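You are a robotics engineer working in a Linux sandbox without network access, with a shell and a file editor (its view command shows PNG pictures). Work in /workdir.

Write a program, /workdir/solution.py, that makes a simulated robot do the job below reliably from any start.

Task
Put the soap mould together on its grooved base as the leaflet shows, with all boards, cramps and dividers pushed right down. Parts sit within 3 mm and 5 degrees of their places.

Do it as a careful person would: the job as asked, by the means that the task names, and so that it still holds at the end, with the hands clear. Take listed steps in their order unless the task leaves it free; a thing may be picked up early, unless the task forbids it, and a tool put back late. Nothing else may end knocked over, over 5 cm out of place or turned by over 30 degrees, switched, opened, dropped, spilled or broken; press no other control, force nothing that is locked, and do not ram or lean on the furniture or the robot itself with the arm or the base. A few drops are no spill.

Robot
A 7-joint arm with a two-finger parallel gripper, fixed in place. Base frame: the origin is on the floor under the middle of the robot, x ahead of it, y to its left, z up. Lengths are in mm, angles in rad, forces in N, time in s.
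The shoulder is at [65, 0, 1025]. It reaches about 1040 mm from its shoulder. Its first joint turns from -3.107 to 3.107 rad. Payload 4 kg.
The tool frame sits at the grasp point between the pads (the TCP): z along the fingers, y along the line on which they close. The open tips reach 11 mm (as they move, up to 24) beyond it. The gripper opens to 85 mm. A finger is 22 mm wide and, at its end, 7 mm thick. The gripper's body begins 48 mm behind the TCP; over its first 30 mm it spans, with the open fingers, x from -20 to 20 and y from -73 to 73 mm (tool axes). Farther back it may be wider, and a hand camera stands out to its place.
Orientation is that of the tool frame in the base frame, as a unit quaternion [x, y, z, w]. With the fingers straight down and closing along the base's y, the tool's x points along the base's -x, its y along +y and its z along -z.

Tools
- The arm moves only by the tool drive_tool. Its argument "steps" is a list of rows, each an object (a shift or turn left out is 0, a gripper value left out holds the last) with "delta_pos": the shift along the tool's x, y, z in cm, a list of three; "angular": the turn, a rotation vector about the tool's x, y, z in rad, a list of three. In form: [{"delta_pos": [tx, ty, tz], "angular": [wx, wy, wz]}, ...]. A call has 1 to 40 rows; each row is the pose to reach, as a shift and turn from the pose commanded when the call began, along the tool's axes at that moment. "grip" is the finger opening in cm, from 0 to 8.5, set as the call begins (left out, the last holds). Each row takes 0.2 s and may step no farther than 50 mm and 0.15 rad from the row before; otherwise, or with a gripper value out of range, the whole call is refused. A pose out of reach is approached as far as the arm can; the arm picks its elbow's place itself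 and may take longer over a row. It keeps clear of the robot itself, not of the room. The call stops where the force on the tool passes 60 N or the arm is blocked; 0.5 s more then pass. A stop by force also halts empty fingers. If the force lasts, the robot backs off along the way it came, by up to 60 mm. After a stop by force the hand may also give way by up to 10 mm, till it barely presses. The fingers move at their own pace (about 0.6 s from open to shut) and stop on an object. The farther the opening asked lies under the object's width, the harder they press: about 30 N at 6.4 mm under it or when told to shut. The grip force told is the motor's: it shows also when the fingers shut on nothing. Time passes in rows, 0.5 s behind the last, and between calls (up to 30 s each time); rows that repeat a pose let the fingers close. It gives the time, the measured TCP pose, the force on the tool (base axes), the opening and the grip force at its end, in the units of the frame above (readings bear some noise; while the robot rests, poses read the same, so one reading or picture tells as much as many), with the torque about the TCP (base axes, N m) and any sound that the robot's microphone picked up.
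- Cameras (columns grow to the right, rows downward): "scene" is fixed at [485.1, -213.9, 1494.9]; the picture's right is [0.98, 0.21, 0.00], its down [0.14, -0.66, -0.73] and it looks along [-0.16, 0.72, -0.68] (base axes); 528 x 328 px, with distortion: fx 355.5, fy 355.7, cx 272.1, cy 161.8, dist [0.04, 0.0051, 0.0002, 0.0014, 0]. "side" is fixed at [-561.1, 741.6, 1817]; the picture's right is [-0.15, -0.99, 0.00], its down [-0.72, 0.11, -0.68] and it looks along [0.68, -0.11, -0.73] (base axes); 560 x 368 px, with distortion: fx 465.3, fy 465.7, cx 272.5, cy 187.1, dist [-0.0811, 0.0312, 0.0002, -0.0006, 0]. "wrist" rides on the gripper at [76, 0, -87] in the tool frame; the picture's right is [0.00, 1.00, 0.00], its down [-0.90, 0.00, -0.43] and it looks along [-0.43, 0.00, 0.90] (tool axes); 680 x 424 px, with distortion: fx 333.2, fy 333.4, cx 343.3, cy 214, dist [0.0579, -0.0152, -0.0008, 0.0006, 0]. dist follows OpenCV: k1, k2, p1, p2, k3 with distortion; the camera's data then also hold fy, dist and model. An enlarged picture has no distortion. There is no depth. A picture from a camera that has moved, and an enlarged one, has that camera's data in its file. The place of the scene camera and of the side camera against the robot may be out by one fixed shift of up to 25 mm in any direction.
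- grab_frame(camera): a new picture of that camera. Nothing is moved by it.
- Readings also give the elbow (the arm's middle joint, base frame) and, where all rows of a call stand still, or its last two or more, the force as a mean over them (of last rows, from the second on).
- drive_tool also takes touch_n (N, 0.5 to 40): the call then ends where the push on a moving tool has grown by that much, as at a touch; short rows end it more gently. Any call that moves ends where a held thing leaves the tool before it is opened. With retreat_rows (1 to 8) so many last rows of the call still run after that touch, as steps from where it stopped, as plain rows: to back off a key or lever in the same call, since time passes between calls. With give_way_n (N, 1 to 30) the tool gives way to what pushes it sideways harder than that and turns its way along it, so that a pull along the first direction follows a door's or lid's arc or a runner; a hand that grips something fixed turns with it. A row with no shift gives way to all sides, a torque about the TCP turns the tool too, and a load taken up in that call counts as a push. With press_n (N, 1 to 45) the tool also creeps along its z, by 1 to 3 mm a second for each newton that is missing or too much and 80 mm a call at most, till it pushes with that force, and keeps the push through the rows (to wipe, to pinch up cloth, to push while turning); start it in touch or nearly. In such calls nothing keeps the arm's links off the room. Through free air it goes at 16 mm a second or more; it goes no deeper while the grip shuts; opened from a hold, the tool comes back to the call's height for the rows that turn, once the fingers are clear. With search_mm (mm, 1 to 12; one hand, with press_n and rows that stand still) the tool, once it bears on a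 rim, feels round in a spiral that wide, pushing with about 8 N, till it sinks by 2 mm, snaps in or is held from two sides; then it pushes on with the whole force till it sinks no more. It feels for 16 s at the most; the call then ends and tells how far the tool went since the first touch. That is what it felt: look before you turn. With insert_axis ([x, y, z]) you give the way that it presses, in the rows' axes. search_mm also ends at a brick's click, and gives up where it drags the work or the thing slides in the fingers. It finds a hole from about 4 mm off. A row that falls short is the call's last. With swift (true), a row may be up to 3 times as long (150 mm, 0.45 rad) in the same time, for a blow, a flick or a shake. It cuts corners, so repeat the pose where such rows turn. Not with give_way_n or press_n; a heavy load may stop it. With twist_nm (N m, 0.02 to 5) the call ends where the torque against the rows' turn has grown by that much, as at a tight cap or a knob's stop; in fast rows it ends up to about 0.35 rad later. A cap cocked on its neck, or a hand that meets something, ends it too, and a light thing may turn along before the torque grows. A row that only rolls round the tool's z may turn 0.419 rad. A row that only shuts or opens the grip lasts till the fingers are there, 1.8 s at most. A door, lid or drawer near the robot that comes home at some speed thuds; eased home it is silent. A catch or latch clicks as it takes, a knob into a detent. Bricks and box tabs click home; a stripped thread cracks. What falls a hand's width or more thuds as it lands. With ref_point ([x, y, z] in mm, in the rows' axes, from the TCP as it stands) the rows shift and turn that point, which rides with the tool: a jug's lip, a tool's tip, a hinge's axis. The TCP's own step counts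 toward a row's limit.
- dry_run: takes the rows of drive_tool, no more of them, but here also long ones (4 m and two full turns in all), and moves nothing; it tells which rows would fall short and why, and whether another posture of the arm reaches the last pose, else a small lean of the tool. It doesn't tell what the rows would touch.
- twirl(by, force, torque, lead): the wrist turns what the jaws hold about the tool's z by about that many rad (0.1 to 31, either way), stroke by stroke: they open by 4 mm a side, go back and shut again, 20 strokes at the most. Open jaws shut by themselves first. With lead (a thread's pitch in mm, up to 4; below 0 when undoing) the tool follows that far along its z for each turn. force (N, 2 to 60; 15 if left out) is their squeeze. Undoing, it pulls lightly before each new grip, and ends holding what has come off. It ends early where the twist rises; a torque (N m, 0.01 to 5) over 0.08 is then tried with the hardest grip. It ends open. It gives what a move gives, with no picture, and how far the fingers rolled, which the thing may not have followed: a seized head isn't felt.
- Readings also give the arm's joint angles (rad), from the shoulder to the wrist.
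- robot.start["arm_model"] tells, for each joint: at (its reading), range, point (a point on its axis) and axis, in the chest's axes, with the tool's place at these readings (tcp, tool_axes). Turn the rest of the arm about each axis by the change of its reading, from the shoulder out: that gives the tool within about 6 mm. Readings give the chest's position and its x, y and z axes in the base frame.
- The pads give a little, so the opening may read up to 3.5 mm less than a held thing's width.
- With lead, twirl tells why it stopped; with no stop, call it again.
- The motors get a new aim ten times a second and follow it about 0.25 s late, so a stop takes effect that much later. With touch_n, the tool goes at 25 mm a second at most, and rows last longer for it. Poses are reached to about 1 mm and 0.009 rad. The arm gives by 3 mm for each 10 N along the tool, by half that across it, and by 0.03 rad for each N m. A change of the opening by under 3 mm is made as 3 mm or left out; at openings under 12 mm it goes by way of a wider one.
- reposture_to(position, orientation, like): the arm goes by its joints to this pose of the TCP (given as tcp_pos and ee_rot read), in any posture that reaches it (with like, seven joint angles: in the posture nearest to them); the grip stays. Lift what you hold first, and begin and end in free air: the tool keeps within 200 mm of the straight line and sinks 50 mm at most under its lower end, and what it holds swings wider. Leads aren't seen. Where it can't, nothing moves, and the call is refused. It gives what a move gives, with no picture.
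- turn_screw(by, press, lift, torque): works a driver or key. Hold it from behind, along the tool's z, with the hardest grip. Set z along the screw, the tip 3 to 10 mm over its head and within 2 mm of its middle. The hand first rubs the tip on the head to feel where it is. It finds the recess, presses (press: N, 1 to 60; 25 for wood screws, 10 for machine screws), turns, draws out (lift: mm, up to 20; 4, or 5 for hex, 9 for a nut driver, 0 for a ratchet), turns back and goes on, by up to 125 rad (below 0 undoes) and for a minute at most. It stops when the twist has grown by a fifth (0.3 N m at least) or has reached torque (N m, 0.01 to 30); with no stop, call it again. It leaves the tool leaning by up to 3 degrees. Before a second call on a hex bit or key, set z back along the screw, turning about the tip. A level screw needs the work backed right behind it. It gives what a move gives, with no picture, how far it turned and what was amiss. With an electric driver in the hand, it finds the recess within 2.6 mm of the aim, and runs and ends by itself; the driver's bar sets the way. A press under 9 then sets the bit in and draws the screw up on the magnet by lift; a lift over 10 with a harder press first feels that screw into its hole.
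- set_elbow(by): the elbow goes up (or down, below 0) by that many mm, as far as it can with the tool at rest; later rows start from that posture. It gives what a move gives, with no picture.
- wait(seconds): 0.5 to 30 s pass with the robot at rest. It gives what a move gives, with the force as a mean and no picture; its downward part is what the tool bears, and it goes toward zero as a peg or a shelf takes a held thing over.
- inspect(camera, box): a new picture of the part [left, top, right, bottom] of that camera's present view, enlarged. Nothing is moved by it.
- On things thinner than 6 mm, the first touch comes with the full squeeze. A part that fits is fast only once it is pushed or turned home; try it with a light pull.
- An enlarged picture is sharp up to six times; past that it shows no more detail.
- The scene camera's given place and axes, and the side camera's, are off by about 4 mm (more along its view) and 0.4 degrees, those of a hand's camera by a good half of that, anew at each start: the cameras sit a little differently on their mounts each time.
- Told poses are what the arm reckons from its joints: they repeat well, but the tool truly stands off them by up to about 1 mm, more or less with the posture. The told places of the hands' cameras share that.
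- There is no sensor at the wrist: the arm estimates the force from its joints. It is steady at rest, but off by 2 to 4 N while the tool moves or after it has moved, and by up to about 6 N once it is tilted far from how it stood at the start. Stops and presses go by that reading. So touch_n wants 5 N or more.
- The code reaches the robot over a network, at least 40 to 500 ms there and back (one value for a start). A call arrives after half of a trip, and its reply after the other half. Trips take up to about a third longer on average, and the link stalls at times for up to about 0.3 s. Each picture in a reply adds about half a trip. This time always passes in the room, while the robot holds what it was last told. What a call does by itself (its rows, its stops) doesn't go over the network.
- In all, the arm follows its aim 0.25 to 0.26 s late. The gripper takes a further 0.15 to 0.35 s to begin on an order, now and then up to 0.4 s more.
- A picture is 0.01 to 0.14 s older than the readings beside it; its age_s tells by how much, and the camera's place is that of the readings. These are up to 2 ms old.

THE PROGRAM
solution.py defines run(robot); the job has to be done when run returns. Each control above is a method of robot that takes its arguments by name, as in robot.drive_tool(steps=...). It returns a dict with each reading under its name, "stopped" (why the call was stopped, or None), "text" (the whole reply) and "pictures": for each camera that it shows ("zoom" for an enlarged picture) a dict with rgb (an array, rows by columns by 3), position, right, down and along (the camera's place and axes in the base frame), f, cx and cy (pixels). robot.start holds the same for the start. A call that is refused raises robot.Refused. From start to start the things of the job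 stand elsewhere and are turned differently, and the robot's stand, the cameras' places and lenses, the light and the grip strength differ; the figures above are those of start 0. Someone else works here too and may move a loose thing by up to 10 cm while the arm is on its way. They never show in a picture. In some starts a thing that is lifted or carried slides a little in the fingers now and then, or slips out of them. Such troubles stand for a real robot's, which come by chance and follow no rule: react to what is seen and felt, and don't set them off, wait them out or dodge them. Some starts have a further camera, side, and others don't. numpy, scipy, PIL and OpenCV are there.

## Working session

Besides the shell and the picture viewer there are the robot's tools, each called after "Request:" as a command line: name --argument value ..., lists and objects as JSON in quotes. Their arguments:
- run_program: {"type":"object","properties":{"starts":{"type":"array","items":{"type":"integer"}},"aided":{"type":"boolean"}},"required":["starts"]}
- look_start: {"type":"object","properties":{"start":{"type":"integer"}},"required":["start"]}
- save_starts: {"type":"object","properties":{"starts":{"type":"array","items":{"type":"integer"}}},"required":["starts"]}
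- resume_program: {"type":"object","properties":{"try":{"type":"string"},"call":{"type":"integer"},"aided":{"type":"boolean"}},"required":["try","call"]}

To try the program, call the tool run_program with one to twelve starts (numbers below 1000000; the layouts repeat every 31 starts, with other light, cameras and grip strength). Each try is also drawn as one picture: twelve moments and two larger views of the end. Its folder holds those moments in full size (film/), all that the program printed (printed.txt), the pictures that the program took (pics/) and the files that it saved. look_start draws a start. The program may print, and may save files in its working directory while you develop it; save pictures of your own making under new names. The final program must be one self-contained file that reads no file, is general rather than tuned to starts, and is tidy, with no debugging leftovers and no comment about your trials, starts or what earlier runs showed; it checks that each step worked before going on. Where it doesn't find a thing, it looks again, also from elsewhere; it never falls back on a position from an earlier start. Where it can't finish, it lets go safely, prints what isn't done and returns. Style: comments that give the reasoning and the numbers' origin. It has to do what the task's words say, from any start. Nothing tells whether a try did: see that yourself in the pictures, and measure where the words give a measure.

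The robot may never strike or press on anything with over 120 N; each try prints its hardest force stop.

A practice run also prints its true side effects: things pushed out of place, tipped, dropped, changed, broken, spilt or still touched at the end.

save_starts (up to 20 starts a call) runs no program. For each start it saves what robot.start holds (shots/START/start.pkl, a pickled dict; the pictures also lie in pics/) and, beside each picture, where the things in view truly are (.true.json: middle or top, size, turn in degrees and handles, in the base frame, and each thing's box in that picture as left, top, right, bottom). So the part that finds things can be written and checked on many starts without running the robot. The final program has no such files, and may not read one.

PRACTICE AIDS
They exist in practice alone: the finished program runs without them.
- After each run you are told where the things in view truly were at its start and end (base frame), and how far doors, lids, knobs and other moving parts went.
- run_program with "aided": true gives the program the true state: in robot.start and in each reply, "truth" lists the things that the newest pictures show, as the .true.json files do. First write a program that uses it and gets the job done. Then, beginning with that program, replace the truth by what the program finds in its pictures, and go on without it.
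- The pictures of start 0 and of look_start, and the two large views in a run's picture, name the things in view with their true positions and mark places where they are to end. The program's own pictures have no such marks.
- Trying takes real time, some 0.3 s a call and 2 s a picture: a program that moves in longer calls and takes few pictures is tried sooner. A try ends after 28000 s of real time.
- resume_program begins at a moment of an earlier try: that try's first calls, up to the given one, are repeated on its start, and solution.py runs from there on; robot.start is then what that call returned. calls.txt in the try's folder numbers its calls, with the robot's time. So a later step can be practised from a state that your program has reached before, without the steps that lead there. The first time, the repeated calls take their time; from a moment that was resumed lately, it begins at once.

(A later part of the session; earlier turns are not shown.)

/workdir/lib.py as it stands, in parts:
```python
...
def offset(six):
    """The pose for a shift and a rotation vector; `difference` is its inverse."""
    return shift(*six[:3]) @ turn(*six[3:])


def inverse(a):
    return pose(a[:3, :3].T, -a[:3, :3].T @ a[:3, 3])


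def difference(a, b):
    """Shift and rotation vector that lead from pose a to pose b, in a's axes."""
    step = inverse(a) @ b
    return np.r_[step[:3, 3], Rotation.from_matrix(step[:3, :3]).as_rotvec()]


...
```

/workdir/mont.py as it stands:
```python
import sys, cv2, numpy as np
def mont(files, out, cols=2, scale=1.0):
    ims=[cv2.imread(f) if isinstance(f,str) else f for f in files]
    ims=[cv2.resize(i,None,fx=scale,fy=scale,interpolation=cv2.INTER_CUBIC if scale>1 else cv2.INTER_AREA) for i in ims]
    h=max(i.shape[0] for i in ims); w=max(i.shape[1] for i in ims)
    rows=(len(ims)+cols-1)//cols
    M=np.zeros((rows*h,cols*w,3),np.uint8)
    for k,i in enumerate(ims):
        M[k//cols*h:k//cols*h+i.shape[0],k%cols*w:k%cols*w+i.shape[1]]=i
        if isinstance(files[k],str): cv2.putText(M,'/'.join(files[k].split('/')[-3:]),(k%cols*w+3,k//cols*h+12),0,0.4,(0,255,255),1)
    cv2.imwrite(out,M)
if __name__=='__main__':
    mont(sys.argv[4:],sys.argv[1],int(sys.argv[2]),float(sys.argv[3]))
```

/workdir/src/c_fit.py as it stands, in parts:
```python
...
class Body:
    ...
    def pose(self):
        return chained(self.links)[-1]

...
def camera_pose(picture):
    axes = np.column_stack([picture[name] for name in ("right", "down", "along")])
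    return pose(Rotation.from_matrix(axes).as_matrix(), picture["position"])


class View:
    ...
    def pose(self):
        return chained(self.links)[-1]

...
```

```bash
cd /workdir && cat src/f_bench.py; cat dev/harness.py lg.sh devbuild.sh build.sh
```

```text
# ---------------------------------------------------------------------------------------------
# The bench: what stands where
# ---------------------------------------------------------------------------------------------

# Expected errors, per axis in mm and rad.
POSTURE = spread(0.5, 0.0015)                       # of a told pose of the hand
STANDING = (5, 5, 0.1, 1e-3, 1e-3, 0.03)            # of a part on the bench, in a survey
CLOSE_UP = (2, 2, 1, 0.004, 0.004, 0.015)           # of the same, seen from another posture
SEATED = (0.3, 0.3, 0.1, 0.004, 0.001, 0.003)       # of a part in the mould, from look to look
HELD = (0.5, 0.4, 0.4, 0.002, 0.012, 0.004)         # of a part between the pads
SEEN = 0.5              # a part in its place has a support of 0.6 to 0.9, a wrong place under 0.45
LOOK_DOWN = 0.445       # the pitch of the hand at which its camera looks straight down


class Bench:
    def __init__(self, arm):
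        self.arm = arm
        pictures = arm.robot.start["pictures"]
        self.hand = Link(arm.pose, POSTURE)
        self.mount = Link(inverse(arm.pose) @ camera_pose(pictures["wrist"]), spread(2.5, 0.005))
        # The fixed camera is aimed at the work, which lies about a hand's length under the shoulder.
        scene = camera_pose(pictures["scene"])
        ahead = (arm.shoulder[2] - 250 - scene[2, 3]) / scene[2, 2]
        self.bearing = arm.polar(shift(*carry(scene, (0, 0, ahead))) @ DOWN)[0]
        self.top = self.base = self.holder = self.held = None
        self.loose, self.seated = [], []

    @property
    def level(self):
        return self.top.value[2, 3]

    @property
    def mould(self):
        return [self.base] + self.seated

    def but(self, *bodies):
        """All known bodies but these."""
        known = self.mould + self.loose + [self.holder, self.held]
        return [body for body in known if body and body not in bodies]

    def look(self):
        picture = self.arm.robot.grab_frame(camera="wrist")["pictures"]["wrist"]
        # The camera's told place is finer than the reading of the tool's pose.
        self.hand.value = self.arm.pose = camera_pose(picture) @ inverse(self.mount.expected)
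        fingers = Body(Hand(self.arm.opening), [self.hand])
        return View(picture, [Link(self.arm.pose, POSTURE), self.mount], [fingers])

    # -- Surveys ------------------------------------------------------------------------------

    def tour(self, stops):
        """Views from (bearing off the work's, distance, height over the shoulder, turn, pitch)."""
        views = []
        self.arm.rise(self.arm.shoulder[2] + 20)
        for bearing, distance, height, yaw, pitch in stops:
            z = self.arm.shoulder[2] + height
            self.arm.swing(self.arm.from_polar(self.bearing + bearing, distance, z, yaw, 0, pitch),
                           None if self.held else 85)
            views.append(self.look())
        return views

    def survey(self, wanted):
        """Finds the base and the wanted shapes. A view covers about 600 by 300 mm, so two arcs
        of them cover the arm's reach; if something is missing, more views are taken."""
        stops = [(b, 420, 50, 0, LOOK_DOWN) for b in (0.75, 0.25, -0.25, -0.75)]
        stops += [(b, 650, 50, 0, LOOK_DOWN) for b in (-0.75, -0.25, 0.25, 0.75)]
        if not self.top:
            # Views with the hand turned far both ways tell how the camera truly sits on it.
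            stops += [(0.25, 600, 15, 1.3, 0.2), (-0.25, 600, 15, -1.3, 0.2)]
        more = [(b, 560, 50, 0, LOOK_DOWN) for b in (-1.1, -0.5, 0, 0.5, 1.1)]
        more += [(b, 780, 50, 0, LOOK_DOWN) for b in (1.0, 0.55)]
        views = []
        for round_ in (stops, more):
            views += self.tour(round_)
            if self.find_base(views):
                self.find_parts(views, wanted)
                if len(self.loose) == len(wanted):
                    return
        if not self.base or support(views, self.base, self.seated)[0] < SEEN:
            raise Trouble("the base is not to be seen")

    def adjust(self, views, bodies, reach):
        """Fits the bodies, and with them the errors in the told poses of the views."""
        links = [body.link for body in bodies] + [view.links[0] for view in views]
        fit(views, bodies, links, self.but(self.held, *bodies), reach)

    def calibrate(self, views, bodies, reach):
        """The same, and the bench's height and the camera's place on the hand as well. The
        finger pads, which the camera sees, tie it to the tool."""
        fingers = Link(np.eye(4), spread(0.3, 0.002))
        pads = [Body(PAD, [fingers, Link(shift(0, sign * (self.arm.opening + PAD.width) / 2,
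                                               Hand(self.arm.opening).tip - PAD.height), HELD)])
                for sign in (-1, 1)]
        own = [View(view.picture, [self.mount]) for view in views[::4]]
        links = [body.link for body in bodies] + [view.links[0] for view in views]
        fit(own, pads, [self.mount], reach=3)
        fit(views + own, bodies + pads, links + [self.top, self.mount, fingers], reach=reach)

    def find_base(self, views):
        if self.base:
            self.adjust(views, [self.base], 3)
            if support(views, self.base, self.seated)[0] > SEEN:
                return True
        # The bench's height is unknown at first: the one at which the views agree is taken.
        levels = [self.level] if self.base else self.arm.shoulder[2] - np.arange(230, 340, 8)
        faces = [face for z in levels for face in top_faces(views, BASE.length, BASE.width, z + BASE.height)]
        for _, face in sorted(faces, key=lambda face: -face[0])[:4]:
            place = face @ shift(z=-BASE.height)
            if self.base:
                if abs(wrap(heading(place) - heading(self.base.pose))) > np.pi / 2:
                    place = place @ HALF_TURN
                self.base.link.expect(inverse(self.top.value) @ place, STANDING)
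                base = self.base
                self.adjust(views, [base], 4)
            else:
                self.top = Link(shift(*place[:3, 3]), (0.01, 0.01, 10, 1e-3, 1e-3, 1e-5))
                base = self.stand(BASE, place)
                self.calibrate(views, [base], 6)
            if support(views, base, self.seated)[0] > SEEN:
                self.base = base
                return True
        return False

    def stand(self, shape, place):
        return Body(shape, [self.top, Link(inverse(self.top.value) @ place, STANDING)])

    def find_parts(self, views, wanted):
        """The long shapes come first, since a short one would also match a stretch of them."""
        first_time = not (self.loose or self.seated or self.held)
        self.loose, self.holder = [], None
        for shape in sorted(set(wanted), key=lambda shape: -shape.length):
            white = shape in DIVIDERS
            z = self.level + shape.height + RACK_FLOOR * white
            rated = []
            for score, face in top_faces(views, shape.length, shape.width, z, white, 8):
                body = self.stand(shape, face @ shift(z=-shape.height))
                fit(views, [body], [body.link], self.but(self.held), 3)
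                if shape.one_sided:
                    face_grooves(views, body)
                rated.append((score, support(views, body, self.but(self.held), 1.0)[0], body))
            for score, shown, body in sorted(rated, key=lambda entry: -entry[0] * entry[1]):
                count = sum(other.shape is shape for other in self.loose)
                if (count < wanted.count(shape) and score > 0.15 and shown > SEEN
                        and not any(body.overlaps(other) for other in self.but(self.held))):
                    self.loose.append(body)
        self.find_holder(views)
        (self.calibrate if first_time else self.adjust)(views, self.but(self.held, *self.seated), 2)

    def find_holder(self, views):
        """The holder stands across the dividers, with each of them in one of its slots."""
        places = [body.pose @ turn(z=np.pi / 2) @ shift(x, 0, -RACK_FLOOR)
                  for body in self.loose if body.shape in DIVIDERS for x in RACK_X]
        guesses = [self.stand(HOLDER, place) for place in places[:len(RACK_X)]]
        others = self.but(self.held)
        for guess in guesses:
            fit(views, [guess], [guess.link], others, 3)
        self.holder = max(guesses, key=lambda guess: support(views, guess, others)[0], default=None)

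    # -- Close looks --------------------------------------------------------------------------

    def look_closely(self, point):
        """The whole picture, and the part round a point (tool frame) enlarged three times."""
        whole = self.look()
        half = whole.size // 6
        middle = np.clip(whole.project(carry(self.arm.pose, point))[0].astype(int), half, whole.size - half)
        reply = self.arm.robot.inspect(camera="wrist", box=np.r_[middle - half, middle + half].tolist())
        picture = reply["pictures"]["zoom"]
        aside = Link(inverse(camera_pose(whole.picture)) @ camera_pose(picture), POSTURE)
        return [whole, View(picture, whole.links + [aside], [Body(Hand(self.arm.opening), [self.hand])])]

    def track(self, views, bodies, steps):
        """Fits bodies where they were last known; the first carries the rest. It is moved by one
        of the steps only if that matches the pictures clearly better. Tells whether it is there."""
        first, links, others = bodies[0], [body.link for body in bodies], self.but(*bodies)

        def settle():
            fit(views, bodies, links, others, 1.0)
            return (*support(views, first, self.but(first)), [link.value for link in links])

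        before, expected = [link.value for link in links], first.link.expected
        shown, amount, values = settle()
        step, gain = search(views, bodies, first.link, steps, others)
        if gain > 2.5:
            first.link.expect(first.link.value @ offset(step), first.link.spread)
            for link, value in zip(links[1:], before[1:]):
                link.value = value
            moved = settle()
            if moved[0] > shown + 0.03:
                shown, amount, values = moved
                expected = values[0]
        there = shown > SEEN and amount > 4
        first.link.expected = expected
        for link, value in zip(links, values if there else before):
            link.value = value
        return there

    def see_part(self, part):
        part.link.spread = np.array(CLOSE_UP)
        if not self.track([self.look()], [part], lattice(x=(5, 0.5), y=(4, 0.5), yaw=(0.015, 0.005))):
            raise Trouble(f"the {part.shape.name} is no longer where it was")

    def see_mould(self, views):
        self.base.link.expect(self.base.link.value, CLOSE_UP)
        for part in self.seated:        # a seated part may wander within its play, but stays down
            wandered = difference(part.link.expected, part.link.value) * (1, 1, 0, 0, 0, 1)
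            part.link.expect(part.link.expected @ offset(wandered), SEATED)
        if not self.track(views, self.mould, lattice(x=(4, 0.5), y=(4, 0.5), yaw=(0.012, 0.004))):
            raise Trouble("the base is no longer where it was")

    def see_held(self, views):
        if abs(self.arm.opening - self.held.shape.width) > 3:
            raise Trouble(f"the {self.held.shape.name} is not in the fingers")
        if not self.track(views, [self.held], lattice(x=(6, 0.2), z=(4, 1), pitch=(0.1, 0.0125))):
            raise Trouble(f"the {self.held.shape.name} has shifted in the fingers")




# ======== dev harness (not part of the final program) ========
import pickle as _pk, traceback as _tb, time as _time
_LOG=open('log.txt','w'); _REC=[]; _ST={'t':0.0,'n':0}; _FITS=[]
def _log(*a):
    print('%4d %6.1f'%(_ST['n'],_ST['t']),*a,file=_LOG,flush=True)
def _f(v): 
    v=np.asarray(v,float)
    if v.shape==(6,): return '[%.2f %.2f %.2f|%.0f %.0f %.0f]'%(*v[:3],*v[3:]*1000)
    return '['+' '.join('%.1f'%x for x in v)+']'
class _Robot:
    def __init__(s,r): s._r=r; s.start=r.start; s.Refused=r.Refused
    def __getattr__(s,name):
        fn=getattr(s._r,name)
        def call(**kw):
            r=fn(**kw); _ST['n']+=1; _ST['t']=r.get('time_s',_ST['t'])
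            _REC.append((name,kw,{k:(v if k!='pictures' else {c:{a:b for a,b in p.items() if a!='rgb'} for c,p in v.items()}) for k,v in r.items()}))
            if r.get('truth'): _ST['truth']=r['truth']
            if 'tcp_pos' in r:
                extra=[l for l in r['text'].split('\n') if l and l.split(':')[0] not in r and not l.startswith('joints allow')]+[str(r[k]) for k in r if 'sound' in k or 'heard' in k]
                st=kw.get('steps'); d=_f(np.r_[np.array(st[-1]['delta_pos'])*10,st[-1]['angular']])+'x%d'%len(st) if st else ''
                _log('   ',name[:5],d,{k:round(v,1) if isinstance(v,float) else v for k,v in kw.items() if k!='steps'} or '','F',_f(r['ft_force']),'M',r['moment'],'w',r['grip_width'],(r['stopped'] or '')[:60],*[e[:150] for e in extra if e!=r['stopped']])
            return r
        return call
def _wrap(cls,name,after=None,before=None):
    fn=getattr(cls,name)
    def w(self,*a,**k):
        if before: before(self,*a,**k)
        out=fn(self,*a,**k)
        if after: after(self,out,*a,**k)
        return out
    setattr(cls,name,w)
_init=Trouble.__init__
def _ti(self,*a): _log('TROUBLE',*a); _ST.setdefault('troubles',[]).append('%d:%s'%(_ST['n'],a[0][:60])); _init(self,*a)
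Trouble.__init__=_ti
def _tracked(b,out,view,bodies,*a,**k):
    s=support(view,bodies[0],b.but(bodies[0])); l=bodies[0].link
    _log('  track',bodies[0].shape.name,'held' if bodies[0] is b.held else '',out,'%.2f/%.0f'%s,_f(difference(_ST['before'],l.value)))
    for i,v in enumerate(view): _FITS.append((_ST['n']-len(view)+1+i,v.pose,[(x.shape.name,x.pose) for x in b.but()]))
_wrap(Bench,'track',_tracked,lambda b,view,bodies,*a,**k:_ST.update(before=bodies[0].link.value))
def _surveyed(b,out,*a,**k):
    _log('SURVEY level %.1f'%b.level,'mount',_f(difference(b.mount.expected,b.mount.value)),[(x.shape.name,x.pose[:3,3].round().tolist(),round(np.degrees(heading(x.pose)))) for x in b.but(b.held,*b.seated)])
_wrap(Bench,'survey',_surveyed)
_wrap(Job,'pick',before=lambda j,part,g:_log('PICK',part.shape.name,_f(part.pose[:3,3]),'x',g.x,'pitch %.2f'%g.pitch,'depth',g.depth,'roll %.2f'%g.at_pick(j.arm,part.pose)[2]))
def _seats(j): return ' '.join(_f(difference(j.bench.base.pose@s.place,s.part.pose)) for st in j.steps for s in st if s.part)
_wrap(Job,'put',lambda j,out,*a:_log('SEATS',_seats(j)),lambda j,seat,*a:_log('PUT',seat.shape.name,_f(seat.place[:3,3])))
_wrap(Fitting,'line_up',lambda j,out,st,*aim:_log(' lined',st,_f(difference(j.aim(*aim)@shift(j.sign*j.half*st),j.part.pose@shift(j.sign*j.half*st)))))
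_wrap(Fitting,'lower',lambda j,out,*a,**k:_log(' lowered to',_f(j.corner_heights()),'rim',j.seat.rim))
def _note(what):
    def f(j,out,*a):
        if not out: _log('MISS',what,a); _ST.setdefault('troubles',[]).append('%d:%s %s'%(_ST['n'],what,j.part.shape.name))
    return f
_wrap(Fitting,'hook_in',_note('hook')); _wrap(Fitting,'pass_waist',_note('waist'))
_wrap(Job,'__init__',lambda j,*a:_ST.update(job=j))
_run=run
def run(robot):
    t=_time.time()
    try: _run(_Robot(robot))
    except Exception: print(_tb.format_exc()[-700:]); _log(_tb.format_exc())
    finally:
        _pk.dump((robot.start,_REC,_FITS),open('rec.pkl','wb'))
        print('real %.0f s'%(_time.time()-t),_ST.get('troubles',''))
#!/bin/bash
# lg.sh run from to [all]: compact log
if [ -z "$4" ]; then f='track.*True'; else f='^$'; fi
awk -v a=$2 -v b=$3 '$1>=a && $1<=b' /workdir/runs/$1/log.txt | grep -v "$f" | sed -E 's/ M \[[^]]*\]//; s/\.00//g; s/: the force on the tool changed.*//; s/ +/ /g; s/-0([] |])/0\1/g' | cut -c1-${W:-150}
#!/bin/bash
cd /workdir; ./build.sh && cat lib.py dev/harness.py > solution.py
#!/bin/bash
# concatenates src/*.py into $1 (default lib.py)
cd /workdir
out=${1:-lib.py}
cat src/[0-9a-z]_*.py > $out
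python3 - "$out" <<'PY'
import sys
p=sys.argv[1]; s=open(p).read().rstrip()+"\n"; open(p,'w').write(s); compile(s,p,'exec')
PY
```

```bash
cd /workdir && cat src/d_find.py && ls runs && ./lg.sh 016_start23 20 125 all | cut -c1-130
```

```text
# ---------------------------------------------------------------------------------------------
# Finding: a part's top face is a level rectangle of known size, height and colour
# ---------------------------------------------------------------------------------------------

def rectangles(views, length, width, z):
    """Middles (x + iy) and directions of the rectangles at height z that have one of the views'
    straight lines on a long edge."""
    middles, directions = [np.zeros(0, complex)], [np.zeros(0, complex)]
    for view in views:
        for first, last in view.onto_level(view.segments, z) @ [1, 1j, 0]:
            size = abs(last - first)
            if max(25 + 0.1 * length, 0.6 * width) < size < 1.1 * length:
                along = (last - first) / size
                slack = abs(length - size) / 2 + 2
                places = np.arange(-slack, slack, 2.5) + np.array([[0.5j], [-0.5j]]) * width
                middles.append((first + last) / 2 + along * places.ravel())
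                directions.append(np.full(places.size, along))
    return np.concatenate(middles), np.concatenate(directions)


def at_level(flat, z):
    return np.stack([flat.real, flat.imag, np.full(flat.shape, z)], -1)


def coloured(views, points, white):
    """For each row of points, the share that shows wood, or a divider's white."""
    hits = seen = 0.0
    for view in views:
        cells = view.cells(points)
        if white:
            bench = np.median(view.image[::8, ::8, 2])
            fitting = (abs(view.redness[cells]) < 0.11) & (view.image[cells][..., 2] > 1.7 * bench)
        else:
            fitting = view.redness[cells] > 0.07
        hits, seen = hits + (fitting & view.valid[cells]), seen + view.valid[cells]
    return ((hits + 0.04) / (seen + 0.1)).mean(-1)


def outlined(views, flat, along, z):
    """For each row of points (x + iy), how well edges run through them in the given direction."""
    hits = seen = 0.0
    points, ahead = at_level(flat, z), at_level(flat + along, z)
    for view in views:
        cells = view.cells(points)
        run = (view.project(ahead)[0] - view.project(points)[0]) @ [1, -1j] + 1e-9
        fitting = np.maximum(-(view.slopes[cells] * (run / abs(run)) ** 2).real, 0)
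        hits, seen = hits + fitting * view.valid[cells], seen + view.valid[cells]
    return ((hits + 0.03) / (seen + 0.1)).mean(-1)


def top_faces(views, length, width, z, white=False, count=5):
    """The likeliest places of such a face: (score, pose of its middle), the best first."""
    middles, along = (column[:, None] for column in rectangles(views, length, width, z))
    stations = np.linspace(-0.47, 0.47, 14) * length
    inside = middles + along * (stations + 0.2j * width * (-1) ** np.arange(14))
    score = coloured(views, at_level(inside, z), white)
    middles, along, score = (column[score > 0.55] for column in (middles, along, score))
    for sign in (-1, 1):
        edge = middles + along * (stations + 0.5j * sign * width)
        end = middles + along * (0.5 * sign * length + 1j * width * np.linspace(-0.3, 0.3, 5))
        score = score * outlined(views, edge, along, z) * (0.2 + 0.8 * outlined(views, end, 1j * along, z))
    found = []
    while len(found) < count and score.max(initial=0) > 0.05:
        best = score.argmax()
        middle, direction = middles[best, 0], along[best, 0]
        found.append((score[best], shift(middle.real, middle.imag, z) @ turn(z=np.angle(direction))))
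        apart = (middles[:, 0] - middle) / direction
        score[(abs(apart.real) < length / 3) & (abs(apart.imag) < 3 + width / 3)] = 0
    return found


def face_grooves(views, body):
    """Turns a board that is grooved on one face the right way round: seen from above, the
    grooves are dark gaps in its bright top."""
    shape, link = body.shape, body.link
    gaps = [(x, 4.5, shape.height) for x in (-END_X, END_X)] if shape is SIDE else [(0, 3.5, shape.height)]
    darker = 0.0
    for view, gap in itertools.product(views, gaps):
        pair = carry(body.pose, [gap, np.multiply(gap, (1, -1, 1))])
        if view.sees(pair).all():
            darker += np.diff(view.colours(view.project(pair)[0])[:, 0])[0]
    if darker < 0:
        link.value, link.expected = link.value @ HALF_TURN, link.expected @ HALF_TURN
    return abs(darker)


003_start0
005_start26
006_start23
007_start23
008_start3
008_start8
009_start8
010_start8
011_start8
012_start8
013_start0
013_start12
013_start13
013_start20
013_start26
013_start30
013_start4
013_start7
014_start0
015_start23
016_start23
 20 40.7 drive [10.88 4.49 2.29|-24 0 122]x3 {'grip': 8.5} F [0.4 2.1 -1.4] w 85.2 
 21 40.7 SURVEY level 740.0 mount [-2.16 0.31 -1.34|-3 2 -1] [('base', [419.0, 380.0, 740.0], -53), ('long side', [280.0, 547.0, 7
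 21 40.7 PICK long side [280.3 547.1 740.2] x 60 pitch -0.46 depth 28 roll 0
 22 71.6 drive [-264.64 32.66 21.73|-34 -60 -2949]x25 {'grip': 2.5} F [0.3 2.0 0.0] w 24.9 
 23 75.6 drive [109.05 -82.47 16.36|-543 -181 -1503]x15 {'grip': 2.5} F [2.4 1.2 -1.1] w 24.9 
 24 75.6 track long side True 0.89/17 [0.96 0.97 0.54|0 -1 0]
 25 78.3 drive [38.82 1.06 79.64|4 3 0]x6 F [2.7 0.9 0.3] w 24.9 
 26 78.3 track long side True 0.87/34 [0.19 -0.39 -0.90|0 -8 1]
 27 82.0 drive [17 0 34|0 -9 0]x10 {'touch_n': 10.0} F [0.5 1.8 -0.9] w 24.9 
 28 82.0 track long side True 0.86/48 [-1.22 0.13 0.84|2 5 0]
 29 85.0 drive [0 0 0|0 0 0]x4 {'grip': 0.0} F [0.6 1.5 -1.2] w 14.1 
 30 85.0 track long side held True 0.83/46 [-0.03 0.55 0.30|-1 -5 -2]
 31 87.4 drive [-14 0 -27|0 0 0]x4 F [1.3 0.6 -3.7] w 14.1 
 31 87.4 PUT long side [0.0 -62.0 15.0]
 32 89.5 drive [-43.23 -0.10 -85.52|0 0 0]x6 F [1.6 0.2 -4.7] w 14.1 
 33 93.6 drive [-14.03 -92.70 7.94|714 5 1426]x16 F [-1.3 1.4 -3.3] w 14.1 
 35 93.6 track long side held True 0.79/91 [-0.13 0.09 -0.56|6 14 3]
 35 93.6 track base True 0.86/34 [0.52 0.75 -0.28|2 0 0]
 36 97.0 drive [-49.16 -0.41 23.37|6 -19 4]x5 F [-1.1 1.4 -3.6] w 14.1 
 38 97.0 track long side held True 0.76/90 [-0.26 0.20 3.20|10 -27 5]
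 38 97.0 track base True 0.87/33 [0.65 0.25 -0.03|1 1 1]
 39 100.7 drive [46 0 92|9 9 0]x7 F [1.5 0.8 -2.1] w 14.1 
 41 100.7 track long side held True 0.75/89 [0.66 -0.30 0.30|-12 -18 -6]
 41 100.7 track base True 0.75/27 [0 -0.60 0.50|2 -1 0]
 42 103.3 drive [1 0 -1|0 17 0]x1 F [1.5 0.4 -2.3] w 14.1 
 44 103.3 track long side held True 0.74/88 [0.07 -0.24 -0.01|0 -1 4]
 44 103.3 track base True 0.76/28 [0 -0.12 -0.34|1 0 0]
 45 105.8 drive [1 -1 2|-17 9 0]x1 F [1.8 0.5 -2.3] w 14.1 
 47 105.8 track long side held True 0.74/88 [-0.06 0.25 0.24|3 -6 3]
 47 105.8 track base True 0.74/28 [0 0.23 0.03|1 1 1]
 47 105.8 lined 1 [-0.08 0 -0.74|4 3 -2]
 48 108.8 drive [2 0 5|0 0 0]x3 {'touch_n': 7.0} F [1.9 1.7 -0.7] w 14.1 
 50 108.8 track long side held True 0.76/90 [-0.06 -0.12 -0.25|-1 -7 0]
 50 108.8 track base True 0.75/27 [0 -0.16 0.06|0 0 0]
 50 108.8 lowered to [17.6 28.4] rim 22
 51 111.3 drive [1 0 -1|-9 17 0]x1 F [1.9 -0.5 -1.7] w 14.1 
 53 111.3 track long side held True 0.82/91 [-0.84 0.10 -4.24|-4 33 -4]
 53 111.3 track base True 0.75/28 [0 -0.05 -0.06|0 0 0]
 54 113.8 drive [-1 2 -4|17 -35 0]x1 F [-0.9 -1.3 -3.8] w 14.1 
 56 113.8 track long side held True 0.76/89 [0.36 -0.02 2.81|2 -33 0]
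 56 113.8 track base True 0.75/28 [0 0.23 0.23|0 -1 -3]
 57 116.5 drive [0 0 2|0 26 0]x1 F [-1.3 -0.3 -3.3] w 14.1 
 59 116.5 track long side held True 0.82/92 [-0.50 0.02 -2.80|-1 34 1]
 59 116.5 track base True 0.75/28 [0 0.14 -0.19|0 1 0]
 60 119.9 drive [0 -2 -1|-17 -35 0]x1 F [1.3 1.9 -2.5] w 14.1 
 62 119.9 track long side held True 0.81/92 [0.04 0.03 0.01|0 4 -5]
 62 119.9 track base True 0.74/28 [0 0.17 -0.01|0 1 -1]
 63 123.1 drive [-1 2 -1|26 0 -9]x1 F [0.5 0.6 -3.1] w 14.1 
 65 123.1 track long side held True 0.79/92 [0.01 0.02 0.61|3 -5 0]
 65 123.1 track base True 0.73/28 [0 -0.69 0.11|0 -1 3]
 65 123.1 lined -0.4 [-0.05 0 1.16|-17 -6 -3]
 66 126.3 drive [3 0 6|0 0 0]x4 {'touch_n': 7.0} F [0.7 -0.2 0.2] w 14.1 
 68 126.3 track long side held True 0.80/92 [0.24 -0.03 -0.39|-2 21 3]
 68 126.3 track base True 0.74/27 [0 -0.07 0.01|0 0 0]
 68 126.3 lowered to [15.6 14.6] rim 22
 69 129.5 drive [2 -1 6|-17 0 9]x4 {'touch_n': 7.0} F [1.3 0.6 -0.4] w 14.1 stopped in row 4
 71 129.5 track long side held True 0.81/93 [0.15 0.08 0|-1 9 0]
 71 129.5 track base True 0.72/27 [0 0.23 0.08|0 0 0]
 71 129.5 lowered to [15.5 12.7] rim 22
 72 133.2 drive [0 0 0|0 0 0]x4 {'grip': 2.5} F [0.9 0.6 -1.3] w 25.5 
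 73 135.3 drive [-50.71 0.44 -98.88|0 0 0]x6 F [0.3 0.2 -0.2] w 25.5 
 74 135.3 track base True 0.86/29 [-0.31 0.23 0.26|-6 3 1]
 74 135.3 SEATS [-1.39 0.24 0.07|0 -1 -1]
 74 135.3 PICK long side [256.7 627.3 740.4] x 60 pitch -0.46 depth 28 roll 0
 75 140.2 drive [200.07 10.13 -102.17|-713 12 -1414]x16 {'grip': 2.5} F [3.0 0.8 -1.2] w 25.5 
 76 140.2 track long side True 0.89/17 [1.03 1.12 0.14|-2 0 0]
 77 142.8 drive [39.31 0.91 78.69|0 1 -3]x5 F [1.6 0.7 -0.2] w 25.5 
 78 142.8 track long side True 0.88/34 [-0.25 -0.36 -0.41|3 -6 0]
 79 146.4 drive [17 0 33|0 -9 9]x10 {'touch_n': 10.0} F [1.4 1.2 -0.5] w 25.5 
 80 146.4 track long side True 0.86/49 [-1.25 -0.15 0.33|-1 4 0]
 81 148.2 drive [0 -1 0|0 0 -9]x1 F [1.8 1.4 -1.8] w 25.5 
 82 150.4 drive [0 0 0|0 0 0]x4 {'grip': 0.0} F [2.0 1.0 -1.9] w 14.1 
 83 150.4 track long side held True 0.87/46 [-0.26 0.62 0.40|-1 2 -2]
 84 152.8 drive [-14 0 -27|0 0 0]x4 F [0.3 0.7 -4.3] w 14.1 
 84 152.8 PUT long side [0.0 62.0 15.0]
 85 155.0 drive [-43.06 -0.04 -84.37|0 0 0]x6 F [2.0 0.4 -5.4] w 14.1 
 86 161.2 drive [-92.94 -252.08 48.08|1220 12 2641]x25 F [0.0 1.0 -1.5] w 14.1 
 87 165.6 drive [-33.30 164.63 14.38|767 -58 1649]x17 F [1.7 1.5 -3.5] w 14.1 
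 89 165.6 track long side held True 0.67/91 [0.19 -1.14 2.40|-49 -17 -6]
 89 165.6 track base True 0.81/14 [-0.98 -0.98 0.47|-1 4 -2]
 90 168.9 drive [-48.19 1.27 23.79|-50 15 17]x5 F [1.5 0.0 -1.4] w 14.1 
 92 168.9 track long side held True 0.63/90 [0.57 1.08 0.01|50 -15 6]
 92 168.9 track base True 0.82/18 [-0.06 -0.02 -0.28|0 3 1]
 93 172.7 drive [45 -6 89|44 0 -17]x7 F [2.0 1.4 -0.6] w 14.1 
 95 172.7 track long side held True 0.73/92 [-0.37 -0.01 -0.10|3 2 2]
 95 172.7 track base True 0.84/15 [0 -0.01 0.35|-1 -6 1]
 96 175.2 drive [-1 0 1|17 0 0]x1 F [1.9 1.2 -1.4] w 14.1 
 98 175.2 track long side held True 0.73/91 [0.04 0.05 -0.33|0 2 0]
 98 175.2 track base True 0.84/15 [-0.01 0.01 0.01|-1 -1 0]
 99 177.8 drive [0 -1 -1|-17 -9 0]x1 F [2.4 2.0 -1.9] w 14.1 
 101 177.8 track long side held True 0.73/91 [-0.04 -0.09 0.16|0 -1 0]
 101 177.8 track base True 0.84/15 [0 -0.22 -0.04|0 -1 0]
 102 180.4 drive [0 1 0|9 0 0]x1 F [3.0 2.0 -2.0] w 14.1 
 104 180.4 track long side held True 0.72/91 [0.13 0.21 -0.13|1 -1 0]
 104 180.4 track base True 0.83/15 [0 0.04 0.10|0 0 0]
 105 182.9 drive [0 -1 0|-9 9 9]x1 F [2.6 1.9 -2.2] w 14.1 
 107 182.9 track long side held True 0.71/91 [-0.02 -0.07 -0.06|0 3 0]
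 107 182.9 track base True 0.84/15 [0 -0.03 -0.28|0 0 0]
 108 185.7 drive [0 0 0|0 -9 -9]x1 F [2.0 0.9 -1.9] w 14.1 
 110 185.7 track long side held True 0.74/91 [-0.12 -0.14 0.15|-1 -1 0]
 110 185.7 track base True 0.85/15 [0 0.02 0.14|-1 -1 0]
 111 188.3 drive [0 0 1|0 9 0]x1 F [2.9 1.8 -1.9] w 14.1 
 113 188.3 track long side held True 0.71/90 [0.18 0.16 0.33|1 -4 0]
 113 188.3 track base True 0.85/15 [0 0.21 -0.27|0 0 0]
 113 188.3 lined 1 [0.37 -0.71 -0.08|1 -2 5]
 114 191.3 drive [3 0 5|0 0 0]x3 {'touch_n': 7.0} F [1.5 2.1 3.2] w 14.1 
 116 191.3 track long side held True 0.74/90 [-0.01 0 -0.39|-1 11 -2]
 116 191.3 track base True 0.82/15 [0 -0.11 0.09|-1 0 0]
 116 191.3 lowered to [20.7 23.5] rim 22
 117 193.9 drive [3 0 0|0 -9 0]x1 F [-0.7 5.0 5.3] w 14.1 
 119 193.9 track long side held True 0.70/95 [0.19 -0.03 0.35|0 8 -1]
 119 193.9 track base True 0.82/15 [0.01 -0.22 0|-1 0 0]
 120 196.4 drive [2 0 0|0 0 0]x1 F [-2.5 6.6 5.5] w 14.1 
 122 196.4 track long side held True 0.70/96 [0.03 -0.09 0.32|1 0 -3]
 122 196.4 track base True 0.83/15 [0 0.31 -0.15|-1 0 0]
 123 199.1 drive [2 0 0|0 0 0]x1 F [-3.4 7.2 7.1] w 14.1 
 125 199.1 track long side held True 0.71/95 [0.03 0.03 -0.21|-2 6 0]
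 125 199.1 track base True 0.83/15 [0 0.14 0.34|-1 0 0]
```

```bash
cd /workdir; cat dev/viz.py; cat dev/show.py; python3 - <<'E'
import pickle,json,glob,numpy as np
for s in range(0,31):
    d=pickle.load(open(f'shots/{s}/start.pkl','rb'))
    f=glob.glob(f'shots/{s}/**/*scene.true.json',recursive=True)[0]
    t=json.load(open(f))
    if s==0: print(str(t)[:700])
    things=t if isinstance(t,list) else t.get('things',t)
    b=[x for x in things if 'base' in x['name']][0]
    m=np.array(b.get('middle',b.get('top')))
    out=[]
    for c in ('scene','side'):
        if c in d['pictures']:
            p=d['pictures'][c]; v=np.array(p['position'])-m
            out.append('%s d%4.0f el%3.0f az%4.0f mm/px %.2f %s'%(c,np.linalg.norm(v),np.degrees(np.arcsin(v[2]/np.linalg.norm(v))),(np.degrees(np.arctan2(v[1],v[0])-np.arctan2(-m[1],-m[0]))+180)%360-180,np.linalg.norm(v)/p['f'],p['rgb'].shape[:2]))
    print(s,' | '.join(out))
E
```

```text
import sys; sys.path.insert(0,'/workdir')
from lib import *
from mont import mont
import pickle
SH={'grooved mould base':(BASE,0),'long mould side':(SIDE,0),'short mould end':(END,90),'dark wooden cramp':(CRAMP,90),'long white divider':(LONG,0),'short white divider':(SHORT,90)}
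def true_pose(t):
    s,a=SH[t['name']]
    return s, shift(t['centre'][0],t['centre'][1],t['foot_top_z'][0])@turn(z=np.radians(t['yaw']+a))
def draw(view,bodies,others=(),scale=2,col=(0,255,255),gain=1.0):
    im=cv2.resize(np.clip(view.image*gain,0,255).astype(np.uint8)[...,::-1],None,fx=scale,fy=scale,interpolation=cv2.INTER_CUBIC).copy()
    for b in bodies:
        for e in carry(b.pose,b.shape.edges):
            px=view.project(e)[0]; n=int(np.clip(np.linalg.norm(px[1]-px[0])*scale/5,2,600))
            P=e[0]+(e[1]-e[0])*np.linspace(0,1,n)[:,None]
            ok=view.sees(P,list(bodies)+list(others))
            for u,v in (view.project(P[ok])[0]+0.5)*scale-0.5:
                im[int(round(v)),int(round(u))]=col
    return im
TOLD_MOUNT=pose(Rotation.from_matrix(np.array([[0,-.9027,-.4303],[1,0,0],[0,-.4303,.9027]])).as_matrix(),(75.5,0.3,-87.4))
def wrist_views(L,mount):
    views=[];hands=[]
    for l in L:
        P=l['pic']
        if 'dist' in P:
            cam=camera_pose(P); hand=Link(cam@inverse(TOLD_MOUNT),spread(0.3,0.001)); hands.append(hand)
        views.append(View(P,[hand,mount,Link(inverse(cam)@camera_pose(P),spread(1,1))]))
    return views,hands
# python3 dev/show.py run_dir cols scale call...   : overlays of the fitted state at those calls
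from viz import *
import glob,json,os
d=sys.argv[1]; start,REC,FITS=pickle.load(open(d+'/rec.pkl','rb'))
S={s.name:s for s in (BASE,SIDE,END,CRAMP,LONG,SHORT,HOLDER)}
FILES=sorted([f for f in glob.glob(d+'/pics/*.png') if '/000_' not in f],key=lambda f:int(os.path.basename(f).split('_')[0]))
def picture(n):
    c,P=list(REC[n-1][2]['pictures'].items())[0]; P=dict(P)
    P['rgb']=cv2.imread(FILES[sum(1 for r in REC[:n] if r[2].get('pictures'))-1])[...,::-1]; return P
ims=[]
if os.path.exists('tmp/a.png'): os.remove('tmp/a.png')
for n in map(int,sys.argv[4:]):
    while not REC[n-1][2].get('pictures'): n-=1
    f=[x for x in FITS if x[0]==n]
    v=View(picture(n),[Link(f[-1][1] if f else camera_pose(picture(n)),POSTURE)])
    im=draw(v,[Body(S[a],[Link(p,POSTURE)]) for a,p in (f[-1][2] if f else [])],scale=float(sys.argv[3]),col=(255,255,0))
    cv2.putText(im,str(n),(5,20),0,0.7,(0,255,255),2); ims.append(im)
mont(ims,'tmp/a.png',int(sys.argv[2]))
{'time_s': 0.0, 'things': [{'name': 'grooved mould base', 'centre': [446.0, 563.0, 753.0], 'size': [360.0, 176.0, 22.0], 'yaw': -46.0, 'tilt': 0, 'foot_top_z': [742.0, 764.0], 'box': [260, 121, 382, 220]}, {'name': 'long mould side', 'centre': [242.0, 668.0, 773.0], 'size': [326.0, 14.0, 62.0], 'yaw': 53.0, 'tilt': 0, 'foot_top_z': [742.0, 804.0], 'box': [213, 101, 296, 159]}, {'name': 'short mould end', 'centre': [53.0, 782.0, 769.0], 'size': [14.0, 119.0, 55.0], 'yaw': 26.0, 'tilt': 0, 'foot_top_z': [742.0, 797.0], 'box': [208, 87, 218, 114]}, {'name': 'dark wooden cramp', 'centre': [412.0, 373.0, 764.0], 'size': [16.0, 169.0, 44.0], 'yaw': 66.0, 'tilt': 0, 'foot_top_z': [742.0, 786.0], 'bTraceback (most recent call last):
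  File "<stdin>", line 13, in <module>
TypeError: unsupported operand type(s) for -: 'float' and 'NoneType'
```

```bash
cd /workdir && python3 - <<'E'
import pickle,json,glob,numpy as np
for s in list(range(0,34))+[44,62,75,1000]:
    d=pickle.load(open(f'shots/{s}/start.pkl','rb'))
    f=glob.glob(f'shots/{s}/**/*scene.true.json',recursive=True)[0]
    t=json.load(open(f))
    b=[x for x in t['things'] if 'base' in x['name']][0]
    m=np.array(b['centre'])
    out=[]
    for c in ('scene','side'):
        if c in d['pictures']:
            p=d['pictures'][c]; v=np.array(p['position'])-m
            out.append('%s d%4.0f el%3.0f az%4.0f rel%4.0f mm/px %.2f %s'%(c,np.linalg.norm(v),np.degrees(np.arcsin(v[2]/np.linalg.norm(v))),(np.degrees(np.arctan2(v[1],v[0])-np.arctan2(-m[1],-m[0]))+180)%360-180,(np.degrees(np.arctan2(v[1],v[0]))-b['yaw']+90)%180-90,np.linalg.norm(v)/p['f'],p['rgb'].shape[:2]))
    print(s,' | '.join(out))
E
```

```text
0 scene d1075 el 44 az  41 rel -41 mm/px 3.02 (328, 528) | side d1476 el 46 az -62 rel  36 mm/px 3.17 (368, 560)
1 scene d1138 el 40 az -52 rel  43 mm/px 2.77 (328, 528) | side d1145 el 39 az  46 rel -39 mm/px 2.46 (368, 560)
2 scene d1046 el 36 az  60 rel -38 mm/px 2.86 (328, 528) | side d1081 el 35 az -40 rel  42 mm/px 2.39 (368, 560)
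3 scene d1074 el 58 az  55 rel -36 mm/px 3.91 (328, 528) | side d1821 el 57 az  59 rel -33 mm/px 3.91 (368, 560)
4 scene d1394 el 45 az -54 rel  40 mm/px 3.15 (328, 528) | side d1392 el 57 az  53 rel -33 mm/px 2.99 (368, 560)
5 scene d1043 el 36 az  48 rel -45 mm/px 2.35 (328, 528) | side d1751 el 34 az  73 rel -19 mm/px 3.76 (368, 560)
6 scene d1072 el 54 az -51 rel  51 mm/px 3.33 (328, 528) | side d1821 el 53 az -51 rel  51 mm/px 3.91 (368, 560)
7 scene d1867 el 41 az -58 rel  32 mm/px 4.21 (328, 528) | side d1129 el 51 az -55 rel  35 mm/px 3.45 (368, 560)
8 scene d1773 el 38 az  62 rel -30 mm/px 4.00 (328, 528) | side d1034 el 44 az  59 rel -33 mm/px 3.00 (368, 560)
9 scene d1113 el 54 az -50 rel  45 mm/px 3.21 (328, 528) | side d1851 el 41 az -54 rel  41 mm/px 3.98 (368, 560)
10 scene d1402 el 41 az  55 rel -31 mm/px 3.16 (328, 528) | side d1425 el 40 az -65 rel  29 mm/px 3.06 (368, 560)
11 scene d1067 el 58 az  60 rel -33 mm/px 3.35 (328, 528) | side d1069 el 58 az -59 rel  28 mm/px 3.28 (368, 560)
12 scene d1119 el 55 az  50 rel -39 mm/px 2.69 (328, 528) | side d1883 el 44 az  35 rel -54 mm/px 4.05 (368, 560)
13 scene d1091 el 53 az  42 rel -25 mm/px 2.91 (328, 528) | side d1439 el 35 az -80 rel  33 mm/px 3.09 (368, 560)
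14 scene d1026 el 48 az -42 rel  53 mm/px 3.02 (328, 528) | side d 978 el 41 az  81 rel  -4 mm/px 2.78 (368, 560)
15 scene d1021 el 37 az  62 rel -37 mm/px 2.46 (328, 528) | side d1801 el 33 az  44 rel -55 mm/px 3.87 (368, 560)
16 scene d1111 el 51 az -43 rel  49 mm/px 3.78 (328, 528) | side d1859 el 50 az -45 rel  47 mm/px 4.00 (368, 560)
17 scene d1088 el 45 az -57 rel  43 mm/px 3.06 (328, 528) | side d1409 el 45 az  44 rel -36 mm/px 3.03 (368, 560)
18 scene d1027 el 42 az  44 rel -53 mm/px 2.50 (328, 528) | side d1778 el 42 az  46 rel -51 mm/px 3.82 (368, 560)
19 scene d1083 el 41 az -38 rel  60 mm/px 2.83 (328, 528) | side d1843 el 53 az -39 rel  59 mm/px 3.96 (368, 560)
20 scene d1064 el 57 az -73 rel  24 mm/px 3.58 (328, 528) | side d1061 el 54 az  26 rel -57 mm/px 2.76 (368, 560)
21 scene d1082 el 51 az  61 rel -31 mm/px 2.83 (328, 528) | side d1105 el 43 az -52 rel  35 mm/px 2.77 (368, 560)
22 scene d1046 el 39 az -61 rel  24 mm/px 2.96 (328, 528) | side d1814 el 47 az -63 rel  22 mm/px 3.90 (368, 560)
23 scene d1102 el 48 az  38 rel -47 mm/px 2.49 (328, 528) | side d1078 el 43 az -83 rel  12 mm/px 3.24 (368, 560)
24 scene d1459 el 38 az -61 rel  35 mm/px 3.29 (328, 528) | side d1096 el 47 az  40 rel -44 mm/px 2.63 (368, 560)
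25 scene d1067 el 49 az -43 rel  44 mm/px 3.01 (328, 528) | side d1757 el 37 az  59 rel -34 mm/px 3.78 (368, 560)
26 scene d1039 el 44 az -72 rel  24 mm/px 3.25 (328, 528) | side d1785 el 42 az -74 rel  22 mm/px 3.84 (368, 560)
27 scene d1108 el 48 az  48 rel -45 mm/px 2.50 (328, 528) | side d1078 el 38 az -68 rel  20 mm/px 2.95 (368, 560)
28 scene d1106 el 51 az -44 rel  58 mm/px 2.81 (328, 528) | side d1855 el 51 az -47 rel  55 mm/px 3.99 (368, 560)
29 scene d1074 el 54 az -66 rel  20 mm/px 3.46 (328, 528) | side d1839 el 53 az -48 rel  38 mm/px 3.95 (368, 560)
30 scene d1425 el 49 az -61 rel  36 mm/px 3.22 (328, 528) | side d1061 el 52 az  62 rel -21 mm/px 2.65 (368, 560)
31 scene d1425 el 37 az  33 rel -50 mm/px 3.22 (328, 528) | side d1104 el 38 az -72 rel  26 mm/px 2.94 (368, 560)
32 scene d1146 el 44 az -52 rel  43 mm/px 2.88 (328, 528) | side d1892 el 42 az -55 rel  40 mm/px 4.07 (368, 560)
33 scene d1824 el 45 az  55 rel -43 mm/px 4.12 (328, 528) | side d1078 el 47 az  52 rel -46 mm/px 2.93 (368, 560)
44 scene d1126 el 54 az -69 rel  44 mm/px 3.22 (328, 528) | side d1875 el 53 az -72 rel  41 mm/px 4.03 (368, 560)
62 scene d1121 el 43 az -63 rel  35 mm/px 3.37 (328, 528) | side d1877 el 47 az -64 rel  34 mm/px 4.03 (368, 560)
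75 scene d1122 el 42 az -57 rel  56 mm/px 2.53 (328, 528) | side d1852 el 41 az -79 rel  34 mm/px 3.98 (368, 560)
1000 scene d1382 el 42 az  58 rel -34 mm/px 3.12 (328, 528) | side d1011 el 41 az -66 rel  22 mm/px 2.77 (368, 560)
```

```bash
cd /workdir && cat > dev/moves.py <<'E'
from viz import *
def f(v): return '[%5.2f %5.2f %5.2f|%5.1f %5.1f %5.1f]'%(*v[:3],*v[3:]*1000)
for d in sys.argv[1:]:
    start,REC,FITS=pickle.load(open(d+'/rec.pkl','rb'))
    m=inverse(pose(Rotation.from_quat(start['ee_rot']).as_matrix(),start['tcp_pos']))@camera_pose(start['pictures']['wrist'])
    last=None;mv=[]
    for n,(name,kw,r) in enumerate(REC,1):
        if name=='grab_frame' and 'wrist' in r['pictures']:
            p=camera_pose(r['pictures']['wrist'])@inverse(m)
            if last is not None and len(mv)==1:
                st=mv[0][0]['steps'][-1]; c=np.r_[np.array(st['delta_pos'])*10,st['angular']]
                if abs(c[:3]).max()<8 and c.any(): print(n-1,f(c),'err',f(difference(last@offset(c),p)),len(mv[0][0]['steps']),'T' if 'touch_n' in mv[0][0] else '', 'creep',np.round(difference(pose(Rotation.from_quat(mv[0][1]['ee_rot']).as_matrix(),mv[0][1]['tcp_pos']),p)[:3],1))
            last=p;mv=[]
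        elif 'steps' in kw: mv.append((kw,r))
E
python3 dev/moves.py runs/016_start23 | head -22; python3 dev/moves.py runs/015_start23 | head -14
```

```text
42 [ 1.00 -0.00 -1.00| -0.0  17.5   0.0] err [-0.03  0.91 -0.33|  3.0  -1.9   1.8] 1  creep [-0.3  0.3  0.2]
45 [ 1.00 -1.00  2.00|-17.5   8.7   0.0] err [-0.20 -0.33  0.68|  3.5   5.9   3.1] 1  creep [-0.1  0.1  0. ]
48 [ 2.00  0.00  5.00| -0.0   0.0  -0.0] err [ 0.18 -0.06 -0.84|  0.1  -9.5  -0.2] 3 T creep [ 0.1 -0.1  0.2]
51 [ 1.00  0.00 -1.00| -8.7  17.5  -0.0] err [-0.54 -0.35  0.94|  0.7  -2.6  -1.6] 1  creep [-0.  -0.2  0.2]
54 [-1.00  2.00 -4.00| 17.5 -34.9  -0.0] err [ 0.76 -0.11 -0.52| -0.8  12.3  -1.8] 1  creep [-0.2 -0.1  0.1]
57 [ 0.00 -0.00  2.00| -0.0  26.2  -0.0] err [-0.55  0.21  0.29| -3.7  -4.3  -0.2] 1  creep [0.1 0.1 0.2]
60 [ 0.00 -2.00 -1.00|-17.5 -34.9  -0.0] err [ 0.31  0.20  0.39| -3.1   1.8   4.5] 1  creep [-0.4 -0.   0.2]
63 [-1.00  2.00 -1.00| 26.2  -0.0  -8.7] err [ 0.51 -0.38 -0.55|  5.0  -2.3  -6.7] 1  creep [-0.4 -0.3  0.2]
66 [ 3.00  0.00  6.00|  0.0  -0.0  -0.0] err [-0.65  0.22 -0.84| -0.0   3.5   0.7] 4 T creep [ 0.1 -0.3  0.3]
69 [ 2.00 -1.00  6.00|-17.5  -0.0   8.7] err [-1.58  0.21 -5.54|  2.1  -4.0  -0.3] 4 T creep [-0.1 -0.1  0.2]
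96 [-1.00  0.00  1.00| 17.5  -0.0  -0.0] err [ 0.28  0.36 -0.09|  3.3   3.0   0.6] 1  creep [-0.  -0.6 -0.4]
99 [ 0.00 -1.00 -1.00|-17.5  -8.7  -0.0] err [ 0.11  0.04  0.04|  0.4  -1.9  -0.8] 1  creep [-0.5  0.  -0.4]
102 [-0.00  1.00  0.00|  8.7   0.0   0.0] err [-0.70 -0.45  0.58| -2.2  -1.8  -2.9] 1  creep [-0.5 -0.1 -0.9]
105 [ 0.00 -1.00  0.00| -8.7   8.7   8.7] err [ 0.76  0.60  0.01| -1.5   2.7   3.4] 1  creep [-0.2 -0.2 -0.4]
108 [ 0.00  0.00  0.00| -0.0  -8.7  -8.7] err [-0.36 -0.31 -0.47| -1.3  -5.1   1.0] 1  creep [-0.8  0.  -0.4]
111 [ 0.00 -0.00  1.00| -0.0   8.7  -0.0] err [ 0.09 -0.39  0.09|  4.6   1.7  -2.4] 1  creep [-0.4 -0.3  0.3]
114 [ 3.00  0.00  5.00| -0.0   0.0   0.0] err [-0.94  0.33 -0.45| -0.3   0.8   1.9] 3 T creep [-0.3  0.  -0.1]
117 [ 3.00  0.00  0.00|  0.0  -8.7  -0.0] err [-2.74  0.26  0.00|  0.5  -2.5  -1.6] 1  creep [-0.3  0.3 -0.2]
120 [ 2.00  0.00  0.00|  0.0   0.0   0.0] err [-1.84 -0.32  0.06| -1.1  -2.6  -0.5] 1  creep [-0.3 -0.  -0.1]
123 [ 2.00  0.00  0.00|  0.0   0.0   0.0] err [-1.83 -0.13 -0.49| -0.0  -2.4  -0.1] 1  creep [-0.4 -0.3 -0.2]
126 [ 2.00  0.00  0.00|  0.0   0.0   0.0] err [-0.61 -0.05 -0.52|  0.6  -3.9  -0.1] 1  creep [-0.5 -0.  -0. ]
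129 [ 3.00  0.00  5.00|  0.0  -0.0   0.0] err [-2.76 -0.06 -5.04|  1.2  -3.0  -0.3] 3 T creep [-0.4 -0.2 -0.1]
39 [ 0.00  1.00  1.00|  0.0  -8.7   0.0] err [-0.67 -0.42 -0.49|  1.0  -1.7   0.0] 1  creep [-0.1 -0.1  0.1]
41 [ 1.00 -0.00  1.00| -8.7   0.0   0.0] err [ 0.13  0.59 -0.10|  2.5  -3.8   0.3] 1  creep [-0.7  0.2 -0.4]
43 [-1.00 -0.00 -1.00|  8.7  17.5  -8.7] err [-0.17  0.04  0.41| -4.0   3.4  -0.0] 1  creep [ 0.   0.1 -0.3]
45 [ 1.00 -1.00  0.00| -8.7 -17.5  -0.0] err [ 0.00  0.47  0.14|  4.1   0.9   0.3] 1  creep [-0.1  0.4  0.8]
68 [ 0.00  1.00  4.00| -8.7   0.0   0.0] err [-0.14  0.28  0.59| -3.6   1.1   0.4] 1  creep [-0.3 -0.2 -0. ]
70 [ 0.00  0.00  0.00|  8.7   8.7   8.7] err [-0.22 -0.07 -0.35| -2.6  -0.1   0.0] 1  creep [-0.2 -0.6 -0.5]
95 [ 0.00 -0.00  3.00| -8.7  -0.0   0.0] err [-0.10  0.31 -0.70|  2.8  -6.8   0.0] 1  creep [-0.2 -0.1  0.5]
97 [ 0.00  0.00  0.00|  8.7  17.5  -0.0] err [-0.04 -0.13  0.11| -3.7   1.7   0.1] 1  creep [ 0.1 -0.1 -0.1]
120 [-1.00 -0.00  3.00| -0.0  -8.7   0.0] err [ 0.20 -0.19  0.16|  0.8  -3.8  -0.0] 1  creep [-0.1 -0.2  0.7]
122 [-1.00  0.00  0.00|  0.0   8.7  -0.0] err [-0.62 -0.12 -0.19| -0.2  -8.4   0.2] 1  creep [-0.9 -1.   0.4]
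124 [ 0.00  0.00  0.00| -0.0  17.5   0.0] err [ 0.21  0.17 -0.72| -0.6   7.2  -0.6] 1  creep [ 0.1 -0.5 -0.2]
126 [ 0.00 -0.00  1.00|  0.0  -8.7   0.0] err [ 0.38  0.65  0.84|  0.9  -3.9   0.5] 1  creep [-0.5  0.   0.7]
150 [-2.00  0.00  3.00|  0.0   8.7   8.7] err [ 0.31  0.10  0.10| -1.1   3.8   0.0] 1  creep [ 0.  -0.2  0.2]
152 [ 0.00  0.00  0.00| -0.0  -8.7   0.0] err [ 0.02  0.06  0.37|  0.8  -3.9   0.1] 1  creep [-0.4 -0.   0.5]
```

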